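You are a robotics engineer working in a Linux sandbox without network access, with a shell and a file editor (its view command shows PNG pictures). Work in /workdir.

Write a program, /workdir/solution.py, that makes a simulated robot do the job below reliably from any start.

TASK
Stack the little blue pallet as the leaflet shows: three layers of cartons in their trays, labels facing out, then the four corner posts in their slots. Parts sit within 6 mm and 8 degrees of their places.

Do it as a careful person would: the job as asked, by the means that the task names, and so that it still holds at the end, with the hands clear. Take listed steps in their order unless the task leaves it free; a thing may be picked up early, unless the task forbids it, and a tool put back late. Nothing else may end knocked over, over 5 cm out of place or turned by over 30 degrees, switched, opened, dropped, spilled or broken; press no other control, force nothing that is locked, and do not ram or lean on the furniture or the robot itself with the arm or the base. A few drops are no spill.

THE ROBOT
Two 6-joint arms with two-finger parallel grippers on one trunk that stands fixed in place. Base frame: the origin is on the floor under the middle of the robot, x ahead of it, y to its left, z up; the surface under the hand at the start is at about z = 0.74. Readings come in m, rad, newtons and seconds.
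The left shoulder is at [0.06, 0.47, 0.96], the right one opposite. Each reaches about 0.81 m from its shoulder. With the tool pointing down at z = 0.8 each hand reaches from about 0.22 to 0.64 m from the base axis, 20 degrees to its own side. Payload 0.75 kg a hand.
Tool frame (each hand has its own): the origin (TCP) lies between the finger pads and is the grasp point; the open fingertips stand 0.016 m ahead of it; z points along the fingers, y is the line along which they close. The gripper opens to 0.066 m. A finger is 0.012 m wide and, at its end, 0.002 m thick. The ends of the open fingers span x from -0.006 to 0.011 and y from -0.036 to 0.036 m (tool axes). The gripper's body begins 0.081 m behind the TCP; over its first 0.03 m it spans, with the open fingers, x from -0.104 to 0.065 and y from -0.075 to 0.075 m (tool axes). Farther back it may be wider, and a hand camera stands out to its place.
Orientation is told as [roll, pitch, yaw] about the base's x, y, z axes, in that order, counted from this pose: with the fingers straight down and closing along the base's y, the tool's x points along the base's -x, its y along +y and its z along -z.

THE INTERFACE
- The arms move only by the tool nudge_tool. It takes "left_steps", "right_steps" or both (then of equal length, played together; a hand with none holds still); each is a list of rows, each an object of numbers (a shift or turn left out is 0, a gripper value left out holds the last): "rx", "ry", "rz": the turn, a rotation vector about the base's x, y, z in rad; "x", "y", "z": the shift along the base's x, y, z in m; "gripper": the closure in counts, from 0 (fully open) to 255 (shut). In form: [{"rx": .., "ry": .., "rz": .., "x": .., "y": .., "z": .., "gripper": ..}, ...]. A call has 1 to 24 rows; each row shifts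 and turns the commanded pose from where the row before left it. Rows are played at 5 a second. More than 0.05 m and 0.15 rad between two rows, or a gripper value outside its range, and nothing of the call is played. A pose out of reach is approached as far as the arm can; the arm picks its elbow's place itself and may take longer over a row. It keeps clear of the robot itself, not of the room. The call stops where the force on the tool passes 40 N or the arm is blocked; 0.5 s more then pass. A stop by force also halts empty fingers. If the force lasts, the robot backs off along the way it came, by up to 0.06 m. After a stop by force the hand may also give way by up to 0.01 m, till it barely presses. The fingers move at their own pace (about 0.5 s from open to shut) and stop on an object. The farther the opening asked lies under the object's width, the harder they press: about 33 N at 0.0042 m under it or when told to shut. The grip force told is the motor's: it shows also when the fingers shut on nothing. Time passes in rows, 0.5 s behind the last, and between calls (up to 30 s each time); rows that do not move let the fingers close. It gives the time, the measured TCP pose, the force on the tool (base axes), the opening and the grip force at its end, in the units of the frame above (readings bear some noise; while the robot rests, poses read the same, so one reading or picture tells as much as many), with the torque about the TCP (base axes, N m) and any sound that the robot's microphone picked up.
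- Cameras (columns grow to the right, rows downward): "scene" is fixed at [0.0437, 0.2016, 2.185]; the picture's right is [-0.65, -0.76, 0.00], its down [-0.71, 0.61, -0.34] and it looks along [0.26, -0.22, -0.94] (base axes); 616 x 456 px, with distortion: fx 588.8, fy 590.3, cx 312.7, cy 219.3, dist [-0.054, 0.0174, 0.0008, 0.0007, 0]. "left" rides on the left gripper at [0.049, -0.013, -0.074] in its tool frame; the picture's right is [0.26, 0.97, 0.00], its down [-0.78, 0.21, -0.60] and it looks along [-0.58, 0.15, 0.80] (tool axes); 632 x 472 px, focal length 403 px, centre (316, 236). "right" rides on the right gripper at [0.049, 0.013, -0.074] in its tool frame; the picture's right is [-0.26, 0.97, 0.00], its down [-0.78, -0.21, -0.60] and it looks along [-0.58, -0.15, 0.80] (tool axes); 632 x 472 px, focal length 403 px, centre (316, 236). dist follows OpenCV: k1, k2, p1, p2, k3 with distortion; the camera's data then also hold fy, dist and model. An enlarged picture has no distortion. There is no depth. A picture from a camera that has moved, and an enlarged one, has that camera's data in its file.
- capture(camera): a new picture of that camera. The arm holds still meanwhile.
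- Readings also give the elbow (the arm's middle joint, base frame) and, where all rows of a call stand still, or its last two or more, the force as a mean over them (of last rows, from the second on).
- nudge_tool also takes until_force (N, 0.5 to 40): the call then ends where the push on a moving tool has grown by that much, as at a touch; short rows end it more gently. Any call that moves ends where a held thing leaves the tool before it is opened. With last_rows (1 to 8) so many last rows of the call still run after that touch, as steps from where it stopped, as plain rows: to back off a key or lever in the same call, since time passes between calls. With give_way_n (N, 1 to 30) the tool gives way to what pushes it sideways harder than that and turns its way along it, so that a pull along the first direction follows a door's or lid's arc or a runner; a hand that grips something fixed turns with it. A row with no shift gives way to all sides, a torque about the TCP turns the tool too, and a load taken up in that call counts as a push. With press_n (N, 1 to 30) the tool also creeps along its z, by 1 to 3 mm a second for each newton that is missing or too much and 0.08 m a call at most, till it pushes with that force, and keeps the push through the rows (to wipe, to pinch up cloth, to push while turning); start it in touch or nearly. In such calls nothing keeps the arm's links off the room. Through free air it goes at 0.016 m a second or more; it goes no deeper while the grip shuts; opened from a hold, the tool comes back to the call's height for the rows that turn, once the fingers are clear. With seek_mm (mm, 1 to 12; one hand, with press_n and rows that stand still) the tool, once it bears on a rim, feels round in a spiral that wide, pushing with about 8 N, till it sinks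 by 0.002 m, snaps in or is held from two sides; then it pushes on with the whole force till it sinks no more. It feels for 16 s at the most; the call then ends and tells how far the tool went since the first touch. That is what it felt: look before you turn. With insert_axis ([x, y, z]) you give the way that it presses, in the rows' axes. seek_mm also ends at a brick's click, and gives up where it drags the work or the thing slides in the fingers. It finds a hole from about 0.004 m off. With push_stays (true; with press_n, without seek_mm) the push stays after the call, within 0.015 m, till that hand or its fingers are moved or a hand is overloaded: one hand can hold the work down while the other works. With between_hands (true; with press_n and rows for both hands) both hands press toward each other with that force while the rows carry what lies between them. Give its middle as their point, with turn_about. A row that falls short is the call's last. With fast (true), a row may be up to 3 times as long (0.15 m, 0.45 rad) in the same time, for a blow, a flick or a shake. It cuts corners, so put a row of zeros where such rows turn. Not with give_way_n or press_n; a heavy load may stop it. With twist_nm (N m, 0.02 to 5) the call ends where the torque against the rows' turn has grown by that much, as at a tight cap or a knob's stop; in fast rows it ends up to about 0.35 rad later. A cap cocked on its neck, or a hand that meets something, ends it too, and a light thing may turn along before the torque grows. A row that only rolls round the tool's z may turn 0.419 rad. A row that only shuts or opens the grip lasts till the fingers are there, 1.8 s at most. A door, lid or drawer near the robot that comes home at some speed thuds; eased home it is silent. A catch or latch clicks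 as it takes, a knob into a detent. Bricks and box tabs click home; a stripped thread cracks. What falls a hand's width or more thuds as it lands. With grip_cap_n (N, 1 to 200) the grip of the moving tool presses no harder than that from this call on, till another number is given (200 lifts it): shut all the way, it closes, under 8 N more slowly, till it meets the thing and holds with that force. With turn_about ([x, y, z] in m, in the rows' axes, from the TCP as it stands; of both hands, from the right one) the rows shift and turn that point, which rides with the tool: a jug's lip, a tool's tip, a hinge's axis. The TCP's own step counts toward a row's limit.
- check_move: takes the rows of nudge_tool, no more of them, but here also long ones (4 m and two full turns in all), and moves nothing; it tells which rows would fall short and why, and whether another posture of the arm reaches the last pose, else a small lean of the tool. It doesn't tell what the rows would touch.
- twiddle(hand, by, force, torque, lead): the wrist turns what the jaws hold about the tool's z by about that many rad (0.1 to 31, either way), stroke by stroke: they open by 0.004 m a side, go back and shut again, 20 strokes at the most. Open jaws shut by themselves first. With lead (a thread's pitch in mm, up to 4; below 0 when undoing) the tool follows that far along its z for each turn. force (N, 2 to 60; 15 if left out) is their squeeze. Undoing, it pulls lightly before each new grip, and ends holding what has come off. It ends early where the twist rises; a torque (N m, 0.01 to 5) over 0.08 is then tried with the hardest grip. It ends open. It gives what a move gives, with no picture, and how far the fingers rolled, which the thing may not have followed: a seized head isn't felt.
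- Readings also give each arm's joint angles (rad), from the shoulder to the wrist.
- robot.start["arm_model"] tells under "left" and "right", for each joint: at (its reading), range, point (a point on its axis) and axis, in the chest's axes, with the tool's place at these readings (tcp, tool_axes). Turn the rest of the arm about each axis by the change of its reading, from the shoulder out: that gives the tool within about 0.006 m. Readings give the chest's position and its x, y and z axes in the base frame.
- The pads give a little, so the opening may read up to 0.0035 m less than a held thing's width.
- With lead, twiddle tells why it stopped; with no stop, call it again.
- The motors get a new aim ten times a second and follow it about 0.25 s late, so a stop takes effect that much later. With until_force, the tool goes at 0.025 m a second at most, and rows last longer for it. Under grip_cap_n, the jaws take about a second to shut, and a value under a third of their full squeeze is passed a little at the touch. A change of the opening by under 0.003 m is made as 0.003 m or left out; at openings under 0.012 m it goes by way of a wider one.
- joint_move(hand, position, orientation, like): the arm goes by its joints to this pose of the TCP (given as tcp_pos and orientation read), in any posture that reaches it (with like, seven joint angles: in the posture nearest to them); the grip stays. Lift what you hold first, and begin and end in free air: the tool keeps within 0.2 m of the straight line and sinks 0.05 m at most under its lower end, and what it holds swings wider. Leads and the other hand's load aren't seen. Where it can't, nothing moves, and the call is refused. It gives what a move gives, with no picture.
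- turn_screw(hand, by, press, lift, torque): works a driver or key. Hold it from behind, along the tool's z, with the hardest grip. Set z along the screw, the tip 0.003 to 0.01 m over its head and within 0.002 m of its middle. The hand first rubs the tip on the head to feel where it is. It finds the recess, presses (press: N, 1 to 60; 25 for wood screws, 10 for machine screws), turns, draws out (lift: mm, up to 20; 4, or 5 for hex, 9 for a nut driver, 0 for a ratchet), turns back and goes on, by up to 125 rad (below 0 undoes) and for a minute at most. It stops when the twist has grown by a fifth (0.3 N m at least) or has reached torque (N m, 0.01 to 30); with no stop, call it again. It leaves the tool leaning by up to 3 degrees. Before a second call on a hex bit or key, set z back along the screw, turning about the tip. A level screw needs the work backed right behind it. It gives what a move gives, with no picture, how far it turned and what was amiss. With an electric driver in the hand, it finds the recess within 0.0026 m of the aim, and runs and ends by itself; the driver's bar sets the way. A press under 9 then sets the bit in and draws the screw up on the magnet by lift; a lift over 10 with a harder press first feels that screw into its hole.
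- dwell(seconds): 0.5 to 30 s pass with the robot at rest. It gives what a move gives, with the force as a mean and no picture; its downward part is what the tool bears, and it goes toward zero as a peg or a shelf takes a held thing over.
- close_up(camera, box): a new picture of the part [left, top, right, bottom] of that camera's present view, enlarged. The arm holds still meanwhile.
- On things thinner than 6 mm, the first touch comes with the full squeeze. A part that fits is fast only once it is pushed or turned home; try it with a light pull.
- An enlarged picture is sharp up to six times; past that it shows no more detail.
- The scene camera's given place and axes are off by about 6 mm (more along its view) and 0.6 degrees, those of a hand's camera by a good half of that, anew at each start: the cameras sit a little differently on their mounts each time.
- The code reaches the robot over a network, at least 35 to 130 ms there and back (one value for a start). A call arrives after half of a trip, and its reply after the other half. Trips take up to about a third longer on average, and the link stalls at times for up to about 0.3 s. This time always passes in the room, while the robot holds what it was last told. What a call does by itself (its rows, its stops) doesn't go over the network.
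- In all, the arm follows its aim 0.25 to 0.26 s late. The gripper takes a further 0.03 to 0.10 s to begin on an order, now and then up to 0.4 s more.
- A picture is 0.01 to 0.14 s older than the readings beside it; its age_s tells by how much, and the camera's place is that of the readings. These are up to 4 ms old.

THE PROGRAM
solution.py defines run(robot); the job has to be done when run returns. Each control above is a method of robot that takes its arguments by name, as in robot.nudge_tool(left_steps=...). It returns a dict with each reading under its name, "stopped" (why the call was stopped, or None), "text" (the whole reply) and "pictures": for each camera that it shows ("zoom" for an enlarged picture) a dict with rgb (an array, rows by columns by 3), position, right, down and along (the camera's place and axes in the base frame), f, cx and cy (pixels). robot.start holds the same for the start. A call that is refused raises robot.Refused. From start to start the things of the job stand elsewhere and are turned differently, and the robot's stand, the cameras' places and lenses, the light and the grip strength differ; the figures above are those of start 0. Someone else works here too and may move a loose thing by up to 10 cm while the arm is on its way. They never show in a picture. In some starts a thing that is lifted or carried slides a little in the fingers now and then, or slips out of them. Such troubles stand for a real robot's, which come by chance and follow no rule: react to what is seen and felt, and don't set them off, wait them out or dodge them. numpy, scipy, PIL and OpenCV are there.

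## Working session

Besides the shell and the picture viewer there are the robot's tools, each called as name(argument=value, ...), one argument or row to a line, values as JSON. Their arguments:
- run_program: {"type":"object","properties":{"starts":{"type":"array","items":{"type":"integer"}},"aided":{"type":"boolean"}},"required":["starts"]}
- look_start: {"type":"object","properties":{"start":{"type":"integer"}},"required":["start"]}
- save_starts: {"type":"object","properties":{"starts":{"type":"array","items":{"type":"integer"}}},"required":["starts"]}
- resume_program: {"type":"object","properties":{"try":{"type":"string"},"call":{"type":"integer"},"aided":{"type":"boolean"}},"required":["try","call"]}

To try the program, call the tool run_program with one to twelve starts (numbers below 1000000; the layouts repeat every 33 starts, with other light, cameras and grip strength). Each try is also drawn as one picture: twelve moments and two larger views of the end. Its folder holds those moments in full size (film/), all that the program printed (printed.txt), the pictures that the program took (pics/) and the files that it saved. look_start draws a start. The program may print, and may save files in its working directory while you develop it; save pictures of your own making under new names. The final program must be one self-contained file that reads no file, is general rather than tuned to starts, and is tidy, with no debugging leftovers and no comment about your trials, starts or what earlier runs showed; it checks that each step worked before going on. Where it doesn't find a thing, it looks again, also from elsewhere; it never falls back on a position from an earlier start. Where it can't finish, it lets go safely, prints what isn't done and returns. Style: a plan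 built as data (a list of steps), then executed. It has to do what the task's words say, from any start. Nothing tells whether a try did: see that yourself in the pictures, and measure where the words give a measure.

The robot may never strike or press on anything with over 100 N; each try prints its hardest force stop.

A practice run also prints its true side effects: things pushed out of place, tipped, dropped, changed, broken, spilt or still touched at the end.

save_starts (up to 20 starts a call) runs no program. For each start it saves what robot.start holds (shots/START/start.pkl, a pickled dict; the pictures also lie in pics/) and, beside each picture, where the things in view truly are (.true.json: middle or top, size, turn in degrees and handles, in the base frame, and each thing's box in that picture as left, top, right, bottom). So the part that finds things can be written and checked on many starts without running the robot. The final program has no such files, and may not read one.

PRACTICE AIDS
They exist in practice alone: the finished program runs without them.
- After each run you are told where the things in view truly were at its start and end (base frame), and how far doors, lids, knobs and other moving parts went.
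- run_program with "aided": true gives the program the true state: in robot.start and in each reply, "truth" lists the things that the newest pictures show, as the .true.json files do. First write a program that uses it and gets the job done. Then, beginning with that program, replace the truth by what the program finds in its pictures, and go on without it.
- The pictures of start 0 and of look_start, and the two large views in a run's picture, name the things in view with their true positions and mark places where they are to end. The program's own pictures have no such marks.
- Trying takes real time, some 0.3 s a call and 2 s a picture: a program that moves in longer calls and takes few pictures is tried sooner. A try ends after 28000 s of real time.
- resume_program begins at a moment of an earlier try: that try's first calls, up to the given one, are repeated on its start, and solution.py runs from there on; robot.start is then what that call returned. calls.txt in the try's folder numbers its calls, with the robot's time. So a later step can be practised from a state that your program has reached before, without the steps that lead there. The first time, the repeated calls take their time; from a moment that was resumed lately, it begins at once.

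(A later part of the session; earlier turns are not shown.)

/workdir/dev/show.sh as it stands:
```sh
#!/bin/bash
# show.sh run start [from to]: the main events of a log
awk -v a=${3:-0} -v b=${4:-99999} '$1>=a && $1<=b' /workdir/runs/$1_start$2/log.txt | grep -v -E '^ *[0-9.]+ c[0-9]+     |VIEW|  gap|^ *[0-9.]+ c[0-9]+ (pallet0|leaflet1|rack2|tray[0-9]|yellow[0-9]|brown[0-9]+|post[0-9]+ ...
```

run_program(
  starts=[2310,2347,2382,2422,2457,2492,2528,2564,2600,2635,2670,2704],
  aided=true,
)

```text
start 2310: the program ran to its end; ended at 1761 s after 1008 calls; force stops 0; side effects: none; picture: runs/030_start2310/film.png
truly, at the start (base frame, m): model pallet middle [0.54, -0.07, 0.755], turned -82.0 degrees; layer tray middle [0.611, 0.117, 0.747], turned -87.0 degrees; small carton middle [0.345, -0.119, 0.76], turned -36.0 degrees; small carton middle [0.387, -0.233, 0.76], turned 163.0 degrees; small carton middle [0.519, 0.348, 0.76], turned 160.0 degrees; small carton middle [0.409, 0.369, 0.76], turned 113.0 degrees; layer tray middle [0.608, -0.282, 0.747], turned -97.0 degrees; small carton middle [0.757, -0.388, 0.76], turned -106.0 degrees; small carton middle [0.372, -0.463, 0.76], turned -20.0 degrees; small carton middle [0.479, -0.249, 0.76], turned 87.0 degrees; small carton middle [0.412, -0.362, 0.76], turned -136.0 degrees; layer tray middle [0.667, 0.344, 0.747], turned -92.0 degrees; small carton middle [0.462, 0.217, 0.76], turned -63.0 degrees; small carton middle [0.34, -0.021, 0.76], turned 6.0 degrees; small carton middle [0.462, 0.09, 0.76], turned -100.0 degrees; small carton middle [0.376, 0.085, 0.76], turned 115.0 degrees
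truly, at the end (base frame, m): model pallet middle [0.372, -0.09, 0.755], turned -84.0 degrees; layer tray middle [0.371, -0.09, 0.82], turned -174.0 degrees; small carton middle [0.389, -0.044, 0.793], turned -174.0 degrees; small carton middle [0.355, -0.135, 0.879], turned 6.0 degrees; small carton middle [0.419, -0.107, 0.879], turned 96.0 degrees; layer tray middle [0.371, -0.09, 0.777], turned 96.0 degrees; layer tray middle [0.373, -0.09, 0.863], turned -174.0 degrees; small carton middle [0.391, -0.045, 0.879], turned -174.0 degrees; small carton middle [0.327, -0.071, 0.879], turned -84.0 degrees; corner post middle [0.429, -0.018, 0.834], turned 6.0 degrees; corner post middle [0.443, -0.147, 0.834], turned -84.0 degrees; corner post middle [0.3, -0.032, 0.834], turned 96.0 degrees; corner post middle [0.314, -0.161, 0.834], turned -174.0 degrees; folded blue t-shirt middle [0.515, 0.785, 0.792], turned -90.0 degrees; folded blue t-shirt middle [0.515, 0.78, 0.771], turned -89.0 degrees; folded blue t-shirt middle [0.515, 0.785, 0.75], turned -91.0 degrees
The pallet is stacked.
worst 2.9 placed 19 | setbacks 4
real 1905 s, cpu 195 s, 300 pictures

start 2347: the program ran to its end; ended at 1252 s after 702 calls; force stops 0; side effects: none; picture: runs/030_start2347/film.png
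truly, at the start (base frame, m): model pallet middle [0.505, 0.077, 0.755], turned -90.0 degrees; layer tray middle [0.544, 0.282, 0.747], turned -85.0 degrees; small carton middle [0.639, 0.051, 0.76], turned 85.0 degrees; small carton middle [0.349, -0.207, 0.76], turned 138.0 degrees; small carton middle [0.661, 0.3, 0.76], turned 95.0 degrees; small carton middle [0.31, 0.356, 0.76], turned 64.0 degrees; layer tray middle [0.583, -0.133, 0.747], turned 26.0 degrees; small carton middle [0.698, -0.331, 0.76], turned 137.0 degrees; small carton middle [0.32, -0.39, 0.76], turned 151.0 degrees; small carton middle [0.388, -0.086, 0.76], turned -22.0 degrees; small carton middle [0.528, -0.438, 0.76], turned 177.0 degrees; layer tray middle [0.543, 0.546, 0.747], turned -144.0 degrees; small carton middle [0.421, 0.339, 0.76], turned -86.0 degrees; small carton middle [0.339, 0.488, 0.76], turned -66.0 degrees; small carton middle [0.334, 0.06, 0.76], turned 59.0 degrees; small carton middle [0.372, 0.172, 0.76], turned -73.0 degrees
truly, at the end (base frame, m): model pallet middle [0.352, -0.066, 0.755], turned -80.0 degrees; layer tray middle [0.351, -0.066, 0.82], turned 10.0 degrees; small carton middle [0.398, -0.077, 0.879], turned 100.0 degrees; small carton middle [0.366, -0.017, 0.879], turned -170.0 degrees; layer tray middle [0.352, -0.066, 0.777], turned -170.0 degrees; layer tray middle [0.352, -0.065, 0.863], turned 100.0 degrees; small carton middle [0.305, -0.049, 0.879], turned -80.0 degrees; small carton middle [0.337, -0.111, 0.879], turned 10.0 degrees; corner post middle [0.404, 0.009, 0.834], turned 10.0 degrees; corner post middle [0.299, -0.141, 0.834], turned -170.0 degrees; corner post middle [0.277, -0.013, 0.834], turned 99.0 degrees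; corner post middle [0.427, -0.118, 0.834], turned -80.0 degrees
The pallet is stacked.
worst 4.1 placed 19 | setbacks 0
real 1365 s, cpu 99 s, 193 pictures

start 2382: the program ran to its end; ended at 1373 s after 804 calls; force stops 0; side effects: none; picture: runs/030_start2382/film.png
truly, at the start (base frame, m): model pallet middle [0.583, 0.018, 0.755], turned -81.0 degrees; layer tray middle [0.596, 0.233, 0.747], turned -94.0 degrees; small carton middle [0.404, -0.1, 0.76], turned -112.0 degrees; small carton middle [0.429, -0.214, 0.76], turned 112.0 degrees; small carton middle [0.453, 0.482, 0.76], turned 66.0 degrees; small carton middle [0.36, 0.459, 0.76], turned -99.0 degrees; layer tray middle [0.604, -0.17, 0.747], turned -96.0 degrees; small carton middle [0.46, -0.31, 0.76], turned -12.0 degrees; small carton middle [0.348, -0.404, 0.76], turned 170.0 degrees; small carton middle [0.76, -0.233, 0.76], turned -116.0 degrees; small carton middle [0.73, -0.412, 0.76], turned -158.0 degrees; layer tray middle [0.688, 0.413, 0.747], turned -92.0 degrees; small carton middle [0.496, 0.367, 0.76], turned 84.0 degrees; small carton middle [0.4, 0.019, 0.76], turned 137.0 degrees; small carton middle [0.471, 0.224, 0.76], turned -100.0 degrees; small carton middle [0.375, 0.18, 0.76], turned 156.0 degrees
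truly, at the end (base frame, m): model pallet middle [0.402, -0.131, 0.755], turned -81.0 degrees; layer tray middle [0.402, -0.131, 0.82], turned -81.0 degrees; small carton middle [0.353, -0.117, 0.793], turned -80.0 degrees; small carton middle [0.385, -0.178, 0.879], turned 9.0 degrees; small carton middle [0.449, -0.147, 0.879], turned 99.0 degrees; layer tray middle [0.401, -0.131, 0.777], turned 10.0 degrees; small carton middle [0.363, -0.161, 0.836], turned -81.0 degrees; layer tray middle [0.402, -0.132, 0.863], turned -171.0 degrees; small carton middle [0.417, -0.086, 0.879], turned -171.0 degrees; small carton middle [0.356, -0.115, 0.879], turned -81.0 degrees; small carton middle [0.385, -0.177, 0.793], turned 10.0 degrees; corner post middle [0.477, -0.184, 0.834], turned -81.0 degrees; corner post middle [0.456, -0.057, 0.834], turned 9.0 degrees; corner post middle [0.327, -0.078, 0.834], turned 99.0 degrees; corner post middle [0.349, -0.206, 0.834], turned -171.0 degrees; folded blue t-shirt middle [0.515, 0.885, 0.792], turned -90.0 degrees
The pallet is stacked.
worst 4.0 placed 19 | setbacks 1
real 1466 s, cpu 106 s, 226 pictures

start 2422: the program ran to its end; ended at 1607 s after 917 calls; force stops 0; side effects: none; picture: runs/030_start2422/film.png
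truly, at the start (base frame, m): model pallet middle [0.584, 0.027, 0.755], turned -97.0 degrees; layer tray middle [0.603, 0.213, 0.747], turned -94.0 degrees; small carton middle [0.458, -0.133, 0.76], turned -85.0 degrees; small carton middle [0.395, -0.133, 0.76], turned -90.0 degrees; small carton middle [0.461, 0.402, 0.76], turned 159.0 degrees; small carton middle [0.402, 0.539, 0.76], turned -168.0 degrees; layer tray middle [0.603, -0.162, 0.747], turned -83.0 degrees; small carton middle [0.501, -0.48, 0.76], turned 162.0 degrees; small carton middle [0.424, -0.354, 0.76], turned -79.0 degrees; small carton middle [0.45, -0.245, 0.76], turned -109.0 degrees; small carton middle [0.327, -0.141, 0.76], turned -80.0 degrees; layer tray middle [0.64, 0.455, 0.747], turned 123.0 degrees; small carton middle [0.475, 0.302, 0.76], turned -86.0 degrees; small carton middle [0.371, 0.258, 0.76], turned -24.0 degrees; small carton middle [0.42, 0.147, 0.76], turned 66.0 degrees; small carton middle [0.392, -0.024, 0.76], turned 113.0 degrees
truly, at the end (base frame, m): model pallet middle [0.39, -0.137, 0.755], turned -106.0 degrees; layer tray middle [0.39, -0.138, 0.82], turned 164.0 degrees; small carton middle [0.423, -0.173, 0.879], turned 73.0 degrees; small carton middle [0.355, -0.172, 0.879], turned -17.0 degrees; layer tray middle [0.39, -0.137, 0.777], turned -106.0 degrees; small carton middle [0.437, -0.129, 0.836], turned 73.0 degrees; small carton middle [0.381, -0.091, 0.836], turned 163.0 degrees; layer tray middle [0.389, -0.138, 0.863], turned 163.0 degrees; small carton middle [0.423, -0.103, 0.879], turned 163.0 degrees; small carton middle [0.354, -0.104, 0.879], turned -106.0 degrees; small carton middle [0.425, -0.101, 0.793], turned 164.0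 degrees; corner post middle [0.471, -0.093, 0.834], turned -16.0 degrees; corner post middle [0.434, -0.219, 0.834], turned -106.0 degrees; corner post middle [0.345, -0.057, 0.834], turned 74.0 degrees; corner post middle [0.309, -0.182, 0.834], turned 163.0 degrees; folded blue t-shirt middle [0.515, 0.885, 0.792], turned -90.0 degrees
The pallet is stacked.
worst 2.8 placed 19 | setbacks 3
real 1681 s, cpu 148 s, 260 pictures

start 2457: the program ran to its end; ended at 1282 s after 761 calls; force stops 0; side effects: none; picture: runs/030_start2457/film.png
truly, at the start (base frame, m): model pallet middle [0.591, 0.029, 0.755], turned -103.0 degrees; layer tray middle [0.589, 0.224, 0.747], turned -91.0 degrees; small carton middle [0.455, -0.211, 0.76], turned 66.0 degrees; small carton middle [0.349, -0.151, 0.76], turned -27.0 degrees; small carton middle [0.514, 0.479, 0.76], turned 37.0 degrees; small carton middle [0.398, 0.476, 0.76], turned -73.0 degrees; layer tray middle [0.579, -0.169, 0.747], turned 0.0 degrees; small carton middle [0.466, -0.336, 0.76], turned 135.0 degrees; small carton middle [0.417, -0.449, 0.76], turned 167.0 degrees; small carton middle [0.351, -0.346, 0.76], turned -77.0 degrees; small carton middle [0.351, -0.247, 0.76], turned -20.0 degrees; layer tray middle [0.711, 0.452, 0.747], turned -174.0 degrees; small carton middle [0.426, 0.196, 0.76], turned -144.0 degrees; small carton middle [0.41, 0.367, 0.76], turned -27.0 degrees; small carton middle [0.357, -0.046, 0.76], turned 171.0 degrees; small carton middle [0.369, 0.059, 0.76], turned 3.0 degrees
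truly, at the end (base frame, m): model pallet middle [0.396, -0.121, 0.755], turned -115.0 degrees; layer tray middle [0.397, -0.122, 0.82], turned -115.0 degrees; small carton middle [0.367, -0.082, 0.793], turned -116.0 degrees; small carton middle [0.359, -0.149, 0.879], turned -26.0 degrees; small carton middle [0.426, -0.16, 0.879], turned 65.0 degrees; layer tray middle [0.396, -0.121, 0.777], turned -25.0 degrees; layer tray middle [0.396, -0.121, 0.863], turned 64.0 degrees; small carton middle [0.367, -0.082, 0.879], turned -115.0 degrees; small carton middle [0.437, -0.09, 0.879], turned 154.0 degrees; corner post middle [0.482, -0.089, 0.834], turned -25.0 degrees; corner post middle [0.309, -0.151, 0.834], turned 155.0 degrees; corner post middle [0.365, -0.035, 0.834], turned 65.0 degrees; corner post middle [0.427, -0.207, 0.834], turned -116.0 degrees; folded blue t-shirt middle [0.515, 0.885, 0.792], turned -90.0 degrees
The pallet is stacked.
worst 2.8 placed 19 | setbacks 0
real 1386 s, cpu 97 s, 208 pictures

start 2492: the program ran to its end; ended at 1576 s after 901 calls; force stops 0; side effects: none; picture: runs/030_start2492/film.png
truly, at the start (base frame, m): model pallet middle [0.552, 0.069, 0.755], turned -178.0 degrees; layer tray middle [0.56, 0.281, 0.747], turned -105.0 degrees; small carton middle [0.412, -0.083, 0.76], turned -82.0 degrees; small carton middle [0.335, -0.071, 0.76], turned -96.0 degrees; small carton middle [0.315, 0.148, 0.76], turned -175.0 degrees; small carton middle [0.315, 0.492, 0.76], turned 164.0 degrees; layer tray middle [0.546, -0.126, 0.747], turned -92.0 degrees; small carton middle [0.686, -0.229, 0.76], turned 123.0 degrees; small carton middle [0.357, -0.374, 0.76], turned -119.0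 degrees; small carton middle [0.421, -0.239, 0.76], turned -90.0 degrees; small carton middle [0.321, -0.203, 0.76], turned -106.0 degrees; layer tray middle [0.566, 0.533, 0.747], turned 115.0 degrees; small carton middle [0.381, 0.371, 0.76], turned -75.0 degrees; small carton middle [0.285, 0.343, 0.76], turned 103.0 degrees; small carton middle [0.356, 0.035, 0.76], turned -153.0 degrees; small carton middle [0.378, 0.254, 0.76], turned 116.0 degrees
truly, at the end (base frame, m): model pallet middle [0.368, -0.08, 0.755], turned -168.0 degrees; layer tray middle [0.369, -0.077, 0.82], turned -78.0 degrees; small carton middle [0.384, -0.031, 0.793], turned -168.0 degrees; small carton middle [0.325, -0.063, 0.793], turned -78.0 degrees; small carton middle [0.322, -0.068, 0.879], turned -78.0 degrees; layer tray middle [0.369, -0.078, 0.777], turned 102.0 degrees; small carton middle [0.406, -0.045, 0.836], turned 102.0 degrees; small carton middle [0.337, -0.039, 0.836], turned -168.0 degrees; layer tray middle [0.369, -0.08, 0.863], turned 102.0 degrees; small carton middle [0.355, -0.127, 0.879], turned 12.0 degrees; small carton middle [0.417, -0.091, 0.879], turned 102.0 degrees; small carton middle [0.383, -0.033, 0.879], turned -168.0 degrees; corner post middle [0.445, -0.129, 0.834], turned -78.0 degrees; corner post middle [0.291, -0.03, 0.834], turned 102.0 degrees; corner post middle [0.418, -0.003, 0.834], turned 12.0 degrees; corner post middle [0.319, -0.157, 0.834], turned -168.0 degrees
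The pallet is stacked.
worst 4.2 placed 19 | setbacks 7
real 1665 s, cpu 122 s, 248 pictures

start 2528: the program ran to its end; ended at 1612 s after 912 calls; force stops 0; side effects: none; picture: runs/030_start2528/film.png
truly, at the start (base frame, m): model pallet middle [0.509, -0.02, 0.755], turned -180.0 degrees; layer tray middle [0.582, 0.182, 0.747], turned -96.0 degrees; small carton middle [0.421, -0.167, 0.76], turned -106.0 degrees; small carton middle [0.324, -0.073, 0.76], turned -70.0 degrees; small carton middle [0.39, 0.438, 0.76], turned -84.0 degrees; small carton middle [0.307, 0.436, 0.76], turned -69.0 degrees; layer tray middle [0.567, -0.223, 0.747], turned -94.0 degrees; small carton middle [0.624, -0.452, 0.76], turned 20.0 degrees; small carton middle [0.312, -0.209, 0.76], turned -10.0 degrees; small carton middle [0.491, -0.497, 0.76], turned 2.0 degrees; layer tray middle [0.627, 0.428, 0.747], turned 39.0 degrees; small carton middle [0.454, 0.157, 0.76], turned -68.0 degrees; small carton middle [0.442, 0.267, 0.76], turned -95.0 degrees; small carton middle [0.351, 0.032, 0.76], turned 48.0 degrees; small carton middle [0.359, 0.177, 0.76], turned -57.0 degrees; corner post middle [0.469, -0.415, 0.832], turned -108.0 degrees
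truly, at the end (base frame, m): model pallet middle [0.36, -0.071, 0.755], turned 177.0 degrees; layer tray middle [0.361, -0.069, 0.82], turned 178.0 degrees; small carton middle [0.403, -0.093, 0.879], turned 87.0 degrees; small carton middle [0.32, -0.046, 0.879], turned -93.0 degrees; layer tray middle [0.36, -0.07, 0.777], turned 177.0 degrees; layer tray middle [0.361, -0.069, 0.863], turned 87.0 degrees; small carton middle [0.336, -0.111, 0.879], turned -2.0 degrees; small carton middle [0.387, -0.025, 0.879], turned 177.0 degrees; corner post middle [0.422, -0.139, 0.834], turned -93.0 degrees; corner post middle [0.299, -0.003, 0.834], turned 87.0 degrees; corner post middle [0.429, -0.008, 0.834], turned -3.0 degrees; corner post middle [0.292, -0.132, 0.834], turned 177.0 degrees; folded blue t-shirt middle [0.465, 0.835, 0.792], turned -90.0 degrees; folded blue t-shirt middle [0.465, 0.83, 0.771], turned -89.0 degrees; folded blue t-shirt middle [0.465, 0.835, 0.75], turned -91.0 degrees
The pallet is stacked.
worst 4.7 placed 19 | setbacks 2
real 1759 s, cpu 134 s, 250 pictures

start 2564: the program ran to its end; ended at 1355 s after 745 calls; force stops 0; side effects: none; picture: runs/030_start2564/film.png
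truly, at the start (base frame, m): model pallet middle [0.553, 0.078, 0.755], turned -84.0 degrees; layer tray middle [0.571, 0.302, 0.747], turned -90.0 degrees; small carton middle [0.391, -0.003, 0.76], turned -75.0 degrees; small carton middle [0.327, -0.206, 0.76], turned -25.0 degrees; small carton middle [0.393, 0.477, 0.76], turned -18.0 degrees; small carton middle [0.297, 0.591, 0.76], turned -100.0 degrees; layer tray middle [0.547, -0.114, 0.747], turned -83.0 degrees; small carton middle [0.602, -0.378, 0.76], turned 44.0 degrees; small carton middle [0.334, -0.403, 0.76], turned 0.0 degrees; small carton middle [0.416, -0.211, 0.76], turned -96.0 degrees; small carton middle [0.46, -0.414, 0.76], turned -96.0 degrees; layer tray middle [0.58, 0.522, 0.747], turned 8.0 degrees; small carton middle [0.417, 0.292, 0.76], turned -74.0 degrees; small carton middle [0.315, 0.3, 0.76], turned -83.0 degrees; small carton middle [0.306, 0.016, 0.76], turned -113.0 degrees; small carton middle [0.358, 0.114, 0.76], turned -6.0 degrees
truly, at the end (base frame, m): model pallet middle [0.376, -0.071, 0.755], turned -81.0 degrees; layer tray middle [0.377, -0.07, 0.82], turned -171.0 degrees; small carton middle [0.331, -0.054, 0.793], turned -81.0 degrees; small carton middle [0.422, -0.087, 0.879], turned 100.0 degrees; small carton middle [0.36, -0.117, 0.879], turned 10.0 degrees; layer tray middle [0.377, -0.07, 0.777], turned 99.0 degrees; small carton middle [0.349, -0.032, 0.836], turned -171.0 degrees; small carton middle [0.338, -0.1, 0.836], turned -81.0 degrees; layer tray middle [0.376, -0.071, 0.863], turned -170.0 degrees; small carton middle [0.33, -0.056, 0.879], turned -80.0 degrees; small carton middle [0.392, -0.024, 0.879], turned -170.0 degrees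; small carton middle [0.361, -0.116, 0.793], turned 9.0 degrees; corner post middle [0.429, 0.004, 0.834], turned 10.0 degrees; corner post middle [0.323, -0.145, 0.834], turned -170.0 degrees; corner post middle [0.302, -0.018, 0.834], turned 99.0 degrees; corner post middle [0.45, -0.125, 0.834], turned -81.0 degrees
The pallet is stacked.
worst 4.4 placed 19 | setbacks 2
real 1447 s, cpu 100 s, 198 pictures

start 2600: the program ran to its end; ended at 1368 s after 696 calls; force stops 0; side effects: none; picture: runs/030_start2600/film.png
truly, at the start (base frame, m): model pallet middle [0.553, 0.045, 0.755], turned -4.0 degrees; layer tray middle [0.55, 0.222, 0.747], turned -90.0 degrees; small carton middle [0.413, -0.122, 0.76], turned -78.0 degrees; small carton middle [0.303, -0.064, 0.76], turned 100.0 degrees; small carton middle [0.366, 0.409, 0.76], turned -105.0 degrees; small carton middle [0.346, 0.527, 0.76], turned -37.0 degrees; layer tray middle [0.546, -0.159, 0.747], turned 177.0 degrees; small carton middle [0.353, -0.4, 0.76], turned 33.0 degrees; small carton middle [0.406, -0.292, 0.76], turned -107.0 degrees; small carton middle [0.676, -0.428, 0.76], turned -135.0 degrees; small carton middle [0.28, -0.186, 0.76], turned 93.0 degrees; layer tray middle [0.635, 0.404, 0.747], turned -68.0 degrees; small carton middle [0.415, 0.217, 0.76], turned -85.0 degrees; small carton middle [0.322, 0.287, 0.76], turned -90.0 degrees; small carton middle [0.388, 0.101, 0.76], turned -27.0 degrees; small carton middle [0.288, 0.138, 0.76], turned -72.0 degrees
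truly, at the end (base frame, m): model pallet middle [0.426, -0.124, 0.755], turned -16.0 degrees; layer tray middle [0.426, -0.123, 0.82], turned -107.0 degrees; small carton middle [0.461, -0.088, 0.793], turned 163.0 degrees; small carton middle [0.393, -0.158, 0.793], turned -16.0 degrees; small carton middle [0.366, 0.409, 0.76], turned -105.0 degrees; small carton middle [0.346, 0.527, 0.76], turned -37.0 degrees; layer tray middle [0.427, -0.123, 0.777], turned 74.0 degrees; small carton middle [0.415, -0.074, 0.836], turned 163.0 degrees; small carton middle [0.676, -0.428, 0.76], turned -135.0 degrees; small carton middle [0.378, -0.132, 0.836], turned -107.0 degrees; layer tray middle [0.635, 0.404, 0.747], turned -68.0 degrees; small carton middle [0.415, 0.217, 0.76], turned -85.0 degrees; small carton middle [0.389, 0.102, 0.76], turned -29.0 degrees; small carton middle [0.392, -0.089, 0.793], turned -106.0 degrees; corner post middle [0.586, -0.377, 0.832], turned -88.0 degrees; corner post middle [0.585, -0.318, 0.832], turned 2.0 degrees
Stopped because no yellow is to be found. Not done: carton 3 of layer 2, carton 4 of layer 2, tray 3, carton 1 of layer 3, carton 2 of layer 3, carton 3 of layer 3, carton 4 of layer 3, post 1, post 2, post 3, post 4, stand clear.
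worst 3.6 placed 8 | setbacks 4
real 1434 s, cpu 242 s, 264 pictures

start 2635: the program ran to its end; ended at 1182 s after 691 calls; force stops 0; side effects: none; picture: runs/030_start2635/film.png
truly, at the start (base frame, m): model pallet middle [0.579, -0.086, 0.755], turned -95.0 degrees; layer tray middle [0.589, 0.128, 0.747], turned -81.0 degrees; small carton middle [0.458, -0.515, 0.76], turned -88.0 degrees; small carton middle [0.403, -0.25, 0.76], turned 20.0 degrees; small carton middle [0.458, 0.389, 0.76], turned -93.0 degrees; small carton middle [0.373, 0.116, 0.76], turned -129.0 degrees; layer tray middle [0.611, -0.276, 0.747], turned -89.0 degrees; small carton middle [0.773, -0.504, 0.76], turned 0.0 degrees; small carton middle [0.34, -0.519, 0.76], turned 79.0 degrees; small carton middle [0.628, -0.571, 0.76], turned -134.0 degrees; small carton middle [0.463, -0.399, 0.76], turned -77.0 degrees; layer tray middle [0.676, 0.373, 0.747], turned 113.0 degrees; small carton middle [0.439, 0.248, 0.76], turned 103.0 degrees; small carton middle [0.387, 0.0, 0.76], turned 134.0 degrees; small carton middle [0.46, 0.125, 0.76], turned -92.0 degrees; small carton middle [0.352, 0.325, 0.76], turned -116.0 degrees
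truly, at the end (base frame, m): model pallet middle [0.375, -0.099, 0.755], turned -93.0 degrees; layer tray middle [0.375, -0.099, 0.82], turned 177.0 degrees; small carton middle [0.35, -0.14, 0.879], turned -3.0 degrees; layer tray middle [0.375, -0.099, 0.777], turned -93.0 degrees; small carton middle [0.396, -0.144, 0.836], turned -3.0 degrees; layer tray middle [0.375, -0.099, 0.863], turned 177.0 degrees; small carton middle [0.401, -0.056, 0.879], turned 177.0 degrees; small carton middle [0.333, -0.074, 0.879], turned -93.0 degrees; small carton middle [0.417, -0.123, 0.879], turned 87.0 degrees; corner post middle [0.444, -0.037, 0.834], turned -3.0 degrees; corner post middle [0.306, -0.16, 0.834], turned 177.0 degrees; corner post middle [0.314, -0.031, 0.834], turned 87.0 degrees; corner post middle [0.437, -0.167, 0.834], turned -93.0 degrees; folded blue t-shirt middle [0.515, 0.785, 0.792], turned -90.0 degrees; folded blue t-shirt middle [0.515, 0.78, 0.771], turned -89.0 degrees; folded blue t-shirt middle [0.515, 0.785, 0.75], turned -91.0 degrees
The pallet is stacked.
worst 2.6 placed 19 | setbacks 0
real 1280 s, cpu 103 s, 198 pictures

start 2670: the program ran to its end; ended at 1397 s after 807 calls; force stops 0; side effects: none; picture: runs/030_start2670/film.png
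truly, at the start (base frame, m): model pallet middle [0.487, 0.08, 0.755], turned -88.0 degrees; layer tray middle [0.598, 0.277, 0.747], turned -82.0 degrees; small carton middle [0.32, 0.135, 0.76], turned 3.0 degrees; small carton middle [0.313, 0.027, 0.76], turned 74.0 degrees; small carton middle [0.386, 0.493, 0.76], turned -90.0 degrees; small carton middle [0.312, 0.496, 0.76], turned 103.0 degrees; layer tray middle [0.596, -0.13, 0.747], turned -165.0 degrees; small carton middle [0.407, -0.405, 0.76], turned -6.0 degrees; small carton middle [0.606, -0.427, 0.76], turned 141.0 degrees; small carton middle [0.437, -0.262, 0.76], turned -155.0 degrees; small carton middle [0.386, -0.139, 0.76], turned 0.0 degrees; layer tray middle [0.582, 0.483, 0.747], turned -50.0 degrees; small carton middle [0.42, 0.364, 0.76], turned -96.0 degrees; small carton middle [0.319, 0.388, 0.76], turned 94.0 degrees; small carton middle [0.653, 0.081, 0.76], turned 82.0 degrees; small carton middle [0.325, 0.251, 0.76], turned 99.0 degrees
truly, at the end (base frame, m): model pallet middle [0.35, -0.081, 0.755], turned -82.0 degrees; layer tray middle [0.35, -0.079, 0.82], turned -173.0 degrees; small carton middle [0.368, -0.033, 0.879], turned -172.0 degrees; small carton middle [0.333, -0.125, 0.879], turned 8.0 degrees; layer tray middle [0.351, -0.081, 0.777], turned 97.0 degrees; layer tray middle [0.351, -0.079, 0.863], turned 8.0 degrees; small carton middle [0.305, -0.062, 0.879], turned -82.0 degrees; small carton middle [0.397, -0.094, 0.879], turned 98.0 degrees; corner post middle [0.405, -0.009, 0.834], turned 8.0 degrees; corner post middle [0.294, -0.154, 0.834], turned -172.0 degrees; corner post middle [0.276, -0.025, 0.834], turned 98.0 degrees; corner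 post middle [0.423, -0.137, 0.834], turned -82.0 degrees
The pallet is stacked.
worst 4.5 placed 19 | setbacks 3
real 1542 s, cpu 106 s, 222 pictures

start 2704: the program ran to its end; ended at 1488 s after 825 calls; force stops 0; side effects: pl tray2 on the floor; picture: runs/030_start2704/film.png
truly, at the start (base frame, m): model pallet middle [0.489, 0.086, 0.755], turned -91.0 degrees; layer tray middle [0.519, 0.34, 0.747], turned 89.0 degrees; small carton middle [0.41, -0.104, 0.76], turned -87.0 degrees; small carton middle [0.312, -0.161, 0.76], turned -155.0 degrees; small carton middle [0.366, 0.523, 0.76], turned 3.0 degrees; small carton middle [0.332, 0.449, 0.76], turned -8.0 degrees; layer tray middle [0.574, -0.127, 0.747], turned -86.0 degrees; small carton middle [0.482, -0.274, 0.76], turned -65.0 degrees; small carton middle [0.417, -0.451, 0.76], turned -48.0 degrees; small carton middle [0.323, 0.059, 0.76], turned -10.0 degrees; small carton middle [0.419, -0.36, 0.76], turned 0.0 degrees; layer tray middle [0.603, 0.543, 0.747], turned -100.0 degrees; small carton middle [0.661, 0.196, 0.76], turned 68.0 degrees; small carton middle [0.327, 0.309, 0.76], turned -73.0 degrees; small carton middle [0.413, 0.218, 0.76], turned 6.0 degrees; small carton middle [0.313, 0.187, 0.76], turned 103.0 degrees
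truly, at the end (base frame, m): model pallet middle [0.385, -0.117, 0.755], turned -75.0 degrees; layer tray middle [0.386, -0.119, 0.82], turned 105.0 degrees; small carton middle [0.338, -0.106, 0.793], turned -75.0 degrees; small carton middle [0.396, -0.068, 0.793], turned -165.0 degrees; small carton middle [0.366, 0.523, 0.76], turned 3.0 degrees; small carton middle [0.332, 0.449, 0.76], turned -8.0 degrees; layer tray middle [0.386, -0.116, 0.777], turned -165.0 degrees; small carton middle [0.349, -0.154, 0.836], turned -75.0 degrees; small carton middle [0.354, -0.087, 0.836], turned -165.0 degrees; small carton middle [0.423, -0.089, 0.836], turned 105.0 degrees; small carton middle [0.419, -0.157, 0.836], turned 14.0 degrees; small carton middle [0.43, -0.282, 0.76], turned -60.0 degrees; small carton middle [0.327, 0.309, 0.76], turned -73.0 degrees; corner post middle [0.653, -0.305, 0.832], turned -67.0 degrees; corner post middle [0.631, -0.251, 0.832], turned 23.0 degrees; corner post middle [0.576, -0.274, 0.832], turned 113.0 degrees
Stopped because no tray is to be found. Not done: tray 3, carton 1 of layer 3, carton 2 of layer 3, carton 3 of layer 3, carton 4 of layer 3, post 1, post 2, post 3, post 4, stand clear.
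worst 5.8 placed 10 | setbacks 6
real 1543 s, cpu 161 s, 293 pictures
```

```bash
cd /workdir; W=170 dev/show.sh 030 2600 | sed -n '/carton 1 of layer 2/,$p' | head -50; grep -n "yellow" runs/030_start2600/log.txt | grep -E "LOSE|ADOPT|SEARCH" | head; tail -28 runs/030_start2600/log.txt | grep -E "yellow|rack" | cut -c1-130
```

```text
1002.8 c510 STEP carton 1 of layer 2
1002.8 c511 PICK right yellow6 [ 0.41 -0.29] tilt 0 
1032.1 c528   released yellow6 [-0.84  0.82  0.11  0.01 -0.    0.05]
1036.0 c530   stack tray4[-0.8  0.9 -0.3] yellow6[-24.6  44.6  -0.3]
1036.0 c530 STEP carton 2 of layer 2
1036.0 c531 PICK right yellow7 [ 0.28 -0.19] tilt 0 
1072.1 c550   released yellow7 [ 0.01 -0.31  0.06 -0.01  0.    0.14]
1074.7 c552   stack tray4[-0.6  1.1 -0.4] yellow6[-24.3  45.   -0.3] yellow7[-43.5 -21.7  -0.3]
1074.7 c552 STEP carton 3 of layer 2
1074.7 c553 SEARCH ['yellow8', 'yellow9']
1201.3 c616 SEARCHED ['yellow8', 'yellow9']
1201.3 c616 SETBACK no yellow is to be found
1213.4 c621   stack tray4[-0.9  1.  -0.4] yellow7[-43.8 -21.9  -0.4] yellow6[-24.3  44.8  -0.5]
1213.4 c622 SEARCH ['yellow8', 'yellow9']
1341.7 c685 SEARCHED ['yellow8', 'yellow9']
1341.7 c685 SETBACK no yellow is to be found
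1353.7 c690   stack tray4[-0.9  1.  -0.4] yellow7[-43.9 -21.9  -0.4] yellow6[-24.3  44.8  -0.5]
1363.1 c695   stack tray4[-0.9  1.  -0.4] yellow7[-43.9 -21.9  -0.4] yellow6[-24.3  44.8  -0.5]
1368.5 c696 SUMMARY t1.1 b1.9 b3.6 b1.4 b1.6 t1.3 y2.3 y1.5 - - - - - - - - - - -
342: 185.6 c88 SEARCH ['yellow8', 'yellow9']
624: 315.2 c152 SEARCHED ['yellow8', 'yellow9']
671: 376.8 c179 ADOPT yellow8 False [ 0.39 -0.35]
706: 389.8 c189 SEARCH ['yellow8', 'yellow9', 'brown15']
983: 529.2 c256 SEARCHED ['yellow8', 'yellow9']
1030: 581.1 c282 ADOPT yellow8 False [ 0.4  -0.34]
1558: 963.2 c485 ADOPT yellow8 False [ 0.63 -0.45]
1705:1074.7 c553 SEARCH ['yellow8', 'yellow9']
1938:1201.3 c616 SEARCHED ['yellow8', 'yellow9']
1973:1213.4 c622 SEARCH ['yellow8', 'yellow9']
1363.1 c695   stack tray4[-0.9  1.  -0.4] yellow7[-43.9 -21.9  -0.4] yellow6[-24.3  44.8  -0.5]
1368.5 c696 rack2      [ 558.36 -345.89  755.12] 2.0 
1368.5 c696 yellow6    [415.93 -71.89 836.03] -16.5 err [0.93 2.11 0.03] yaw 0.5 label 42.9 ok
1368.5 c696 yellow7    [ 378.79 -130.59  836.16] 73.6 err [0.79 1.41 0.16] yaw 0.6 label 19.7 ok
1368.5 c696 yellow8   LOST [ 0.  0. 20.] 0.0 
1368.5 c696 yellow9   LOST [ 0.  0. 20.] 0.0 
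```

```bash
cd /workdir; W=190 dev/show.sh 030 2704 | sed -n '/STEP tray 2/,$p' | head -90
```

```text
 458.2 c263 STEP tray 2
 458.2 c264 PICK left tray3 [0.52 0.34] tilt 0 
 473.0 c270 SETDOWN [0.36 0.1 ]
 483.3 c277   released tray3 [-0.43 -0.13 -0.01 -0.   -0.    0.21]
 483.3 c278 PICK right tray3 [0.36 0.09] tilt 0 
 533.9 c308   released tray3 [ 5.77 -0.03  0.01  0.    0.02 89.94]
 536.4 c310   stack tray3[ 0.6 -5.8 -0.1]
 536.4 c311 PICK right tray3 [ 0.39 -0.11] tilt 0 
 563.2 c331   released tray3 [ 0.17  0.1  -0.    0.01 -0.    0.07]
 565.8 c333   stack tray3[0.5 0.2 0.1]
 565.8 c333 STEP carton 1 of layer 2
 569.4 c337 PICK right yellow7 [ 0.48 -0.27] tilt 12 
 599.9 c357   released yellow7 [-1.88  0.71  0.12 -0.02 -0.03  0.23]
 604.6 c359   stack tray3[0.6 0.2 0.2] yellow7[-21.   42.4   0.4]
 604.6 c359 STEP carton 2 of layer 2
 604.6 c360 PICK right yellow6 [ 0.42 -0.36] tilt 0 
 634.1 c380   released yellow6 [-0.89  0.    0.09 -0.01 -0.02  0.23]
 636.7 c382   stack tray3[0.5 0.4 0.1] yellow7[-21.   44.5  -0.2] yellow6[-42.4 -22.4   0.4]
 636.7 c382 STEP carton 3 of layer 2
 636.7 c383 PICK right yellow9 [ 0.53 -0.4 ] tilt 0 
 671.4 c405   released yellow9 [ 0.39  0.1   0.    0.02 -0.03  0.21]
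 676.1 c407   stack tray3[0.4 0.2 0.2] yellow7[-21.1  44.9  -0.4] yellow9[ 24.1 -42.6   0.2] yellow6[-42.5 -22.3   0.4]
 676.1 c407 STEP carton 4 of layer 2
 676.1 c408 PICK right yellow8 [ 0.42 -0.45] tilt 0 
 704.5 c424   released yellow8 [ 1.03 -0.18  0.01 -0.02  0.01 -0.07]
 707.3 c426   stack tray3[0.3 0.2 0.3] yellow8[43.6 24.4  0.1] yellow7[-22.   45.2   0.1] yellow6[-42.6 -22.3   0.4] yellow9[ 23.9 -42.6   0.3]
 707.3 c426 STEP tray 3
 707.3 c427 PICK left tray5 [0.6  0.55] tilt 0 
 722.3 c434 SETDOWN [0.38 0.1 ]
 733.5 c441   released tray5 [-0.57 -0.58 -0.05 -0.02  0.    0.31]
 733.5 c442 PICK right tray5 [0.38 0.09] tilt 12 
 780.3 c471   released tray5 [-1.05  0.02 -0.11  0.02  0.05  0.03]
 783.1 c473   stack tray5[-0.7  0.1  0.1]
 783.1 c473 STEP carton 1 of layer 3
 783.1 c474 PICK left brown14 [0.66 0.2 ] tilt 22 ROUGH
 800.7 c481 SETDOWN [0.36 0.05]
 818.9 c491   released brown14 [-1.82 -1.27  0.07  0.08 -0.01  0.39]
 818.9 c492 PICK right brown14 [0.36 0.05] tilt 12 
 861.0 c511 SETBACK the stack does not show where it should be
 861.0 c511 SETDOWN [ 0.43 -0.28]
 871.4 c518   released brown14 [ 0.81  1.33  0.07 -0.   -0.01  0.2 ]
 889.1 c526 LOSE tray5
 889.1 c526   stack tray3[-1.3  0.1  0.2] yellow7[-23.5  45.3  -0. ] yellow8[42.4 23.9  0.1] yellow6[-44.1 -22.5   0.3] yellow9[ 22.4 -42.7   0.2]
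 889.1 c526 STEP tray 3
 889.1 c527 SEARCH ['tray5']
 903.6 c534 SOUND _grip_force: 0.0
 907.2 c539 TRACK tray5
 929.1 c547   traced 0.00 4 views
 929.1 c547 TRACKED tray5 LOST st0
1028.8 c597 SEARCHED ['tray5']
1028.8 c597 SEARCH ['tray5']
1042.3 c608 TRACK tray5
1064.7 c616   traced 0.00 4 views
1064.7 c616 TRACKED tray5 LOST st0
1107.0 c637 LOSE leaflet1
1164.5 c666 SEARCHED ['leaflet1', 'tray5']
1164.5 c666 SETBACK no tray is to be found
1177.0 c671   stack tray3[-1.9  0.   0.2] yellow7[-26.9  44.8   0.3] yellow8[37.3 23.4  0.3] yellow9[ 17.7 -43.8   0.2] yellow6[-46.8 -22.6  -0.2]
1177.0 c672 ADOPT leaflet1 True [0.73 0.15]
1177.0 c672 SEARCH ['tray5']
1196.3 c684 TRACK tray5
1219.5 c692   traced 0.00 4 views
1219.5 c692 TRACKED tray5 LOST st0
1319.5 c742 SEARCHED ['tray5']
1319.5 c742 SETBACK no tray is to be found
1327.6 c745   stack tray3[-1.9 -0.   0.2] yellow7[-27.   44.8   0.3] yellow8[37.3 23.4  0.3] yellow9[ 17.6 -43.8   0.2] yellow6[-46.8 -22.7  -0.2]
1327.6 c746 SEARCH ['tray5']
1343.6 c757 TRACK tray5
1366.3 c765   traced 0.00 4 views
1366.3 c765 TRACKED tray5 LOST st0
1465.5 c815 SEARCHED ['tray5']
1465.5 c815 SETBACK no tray is to be found
1473.5 c818   stack tray3[-1.9 -0.   0.2] yellow7[-27.1  44.7   0.3] yellow8[37.2 23.4  0.3] yellow9[ 17.5 -43.8   0.2] yellow6[-46.9 -22.7  -0.2]
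1480.5 c823   stack tray3[-1.9 -0.   0.2] yellow7[-27.1  44.7   0.3] yellow8[37.2 23.4  0.3] yellow9[ 17.5 -43.8   0.2] yellow6[-46.9 -22.7  -0.2]
1488.4 c825 SUMMARY t1.0 b2.8 b3.3 b2.7 b1.3 t1.9 y4.4 y3.9 y5.5 y5.8 - - - - - - - - -
```

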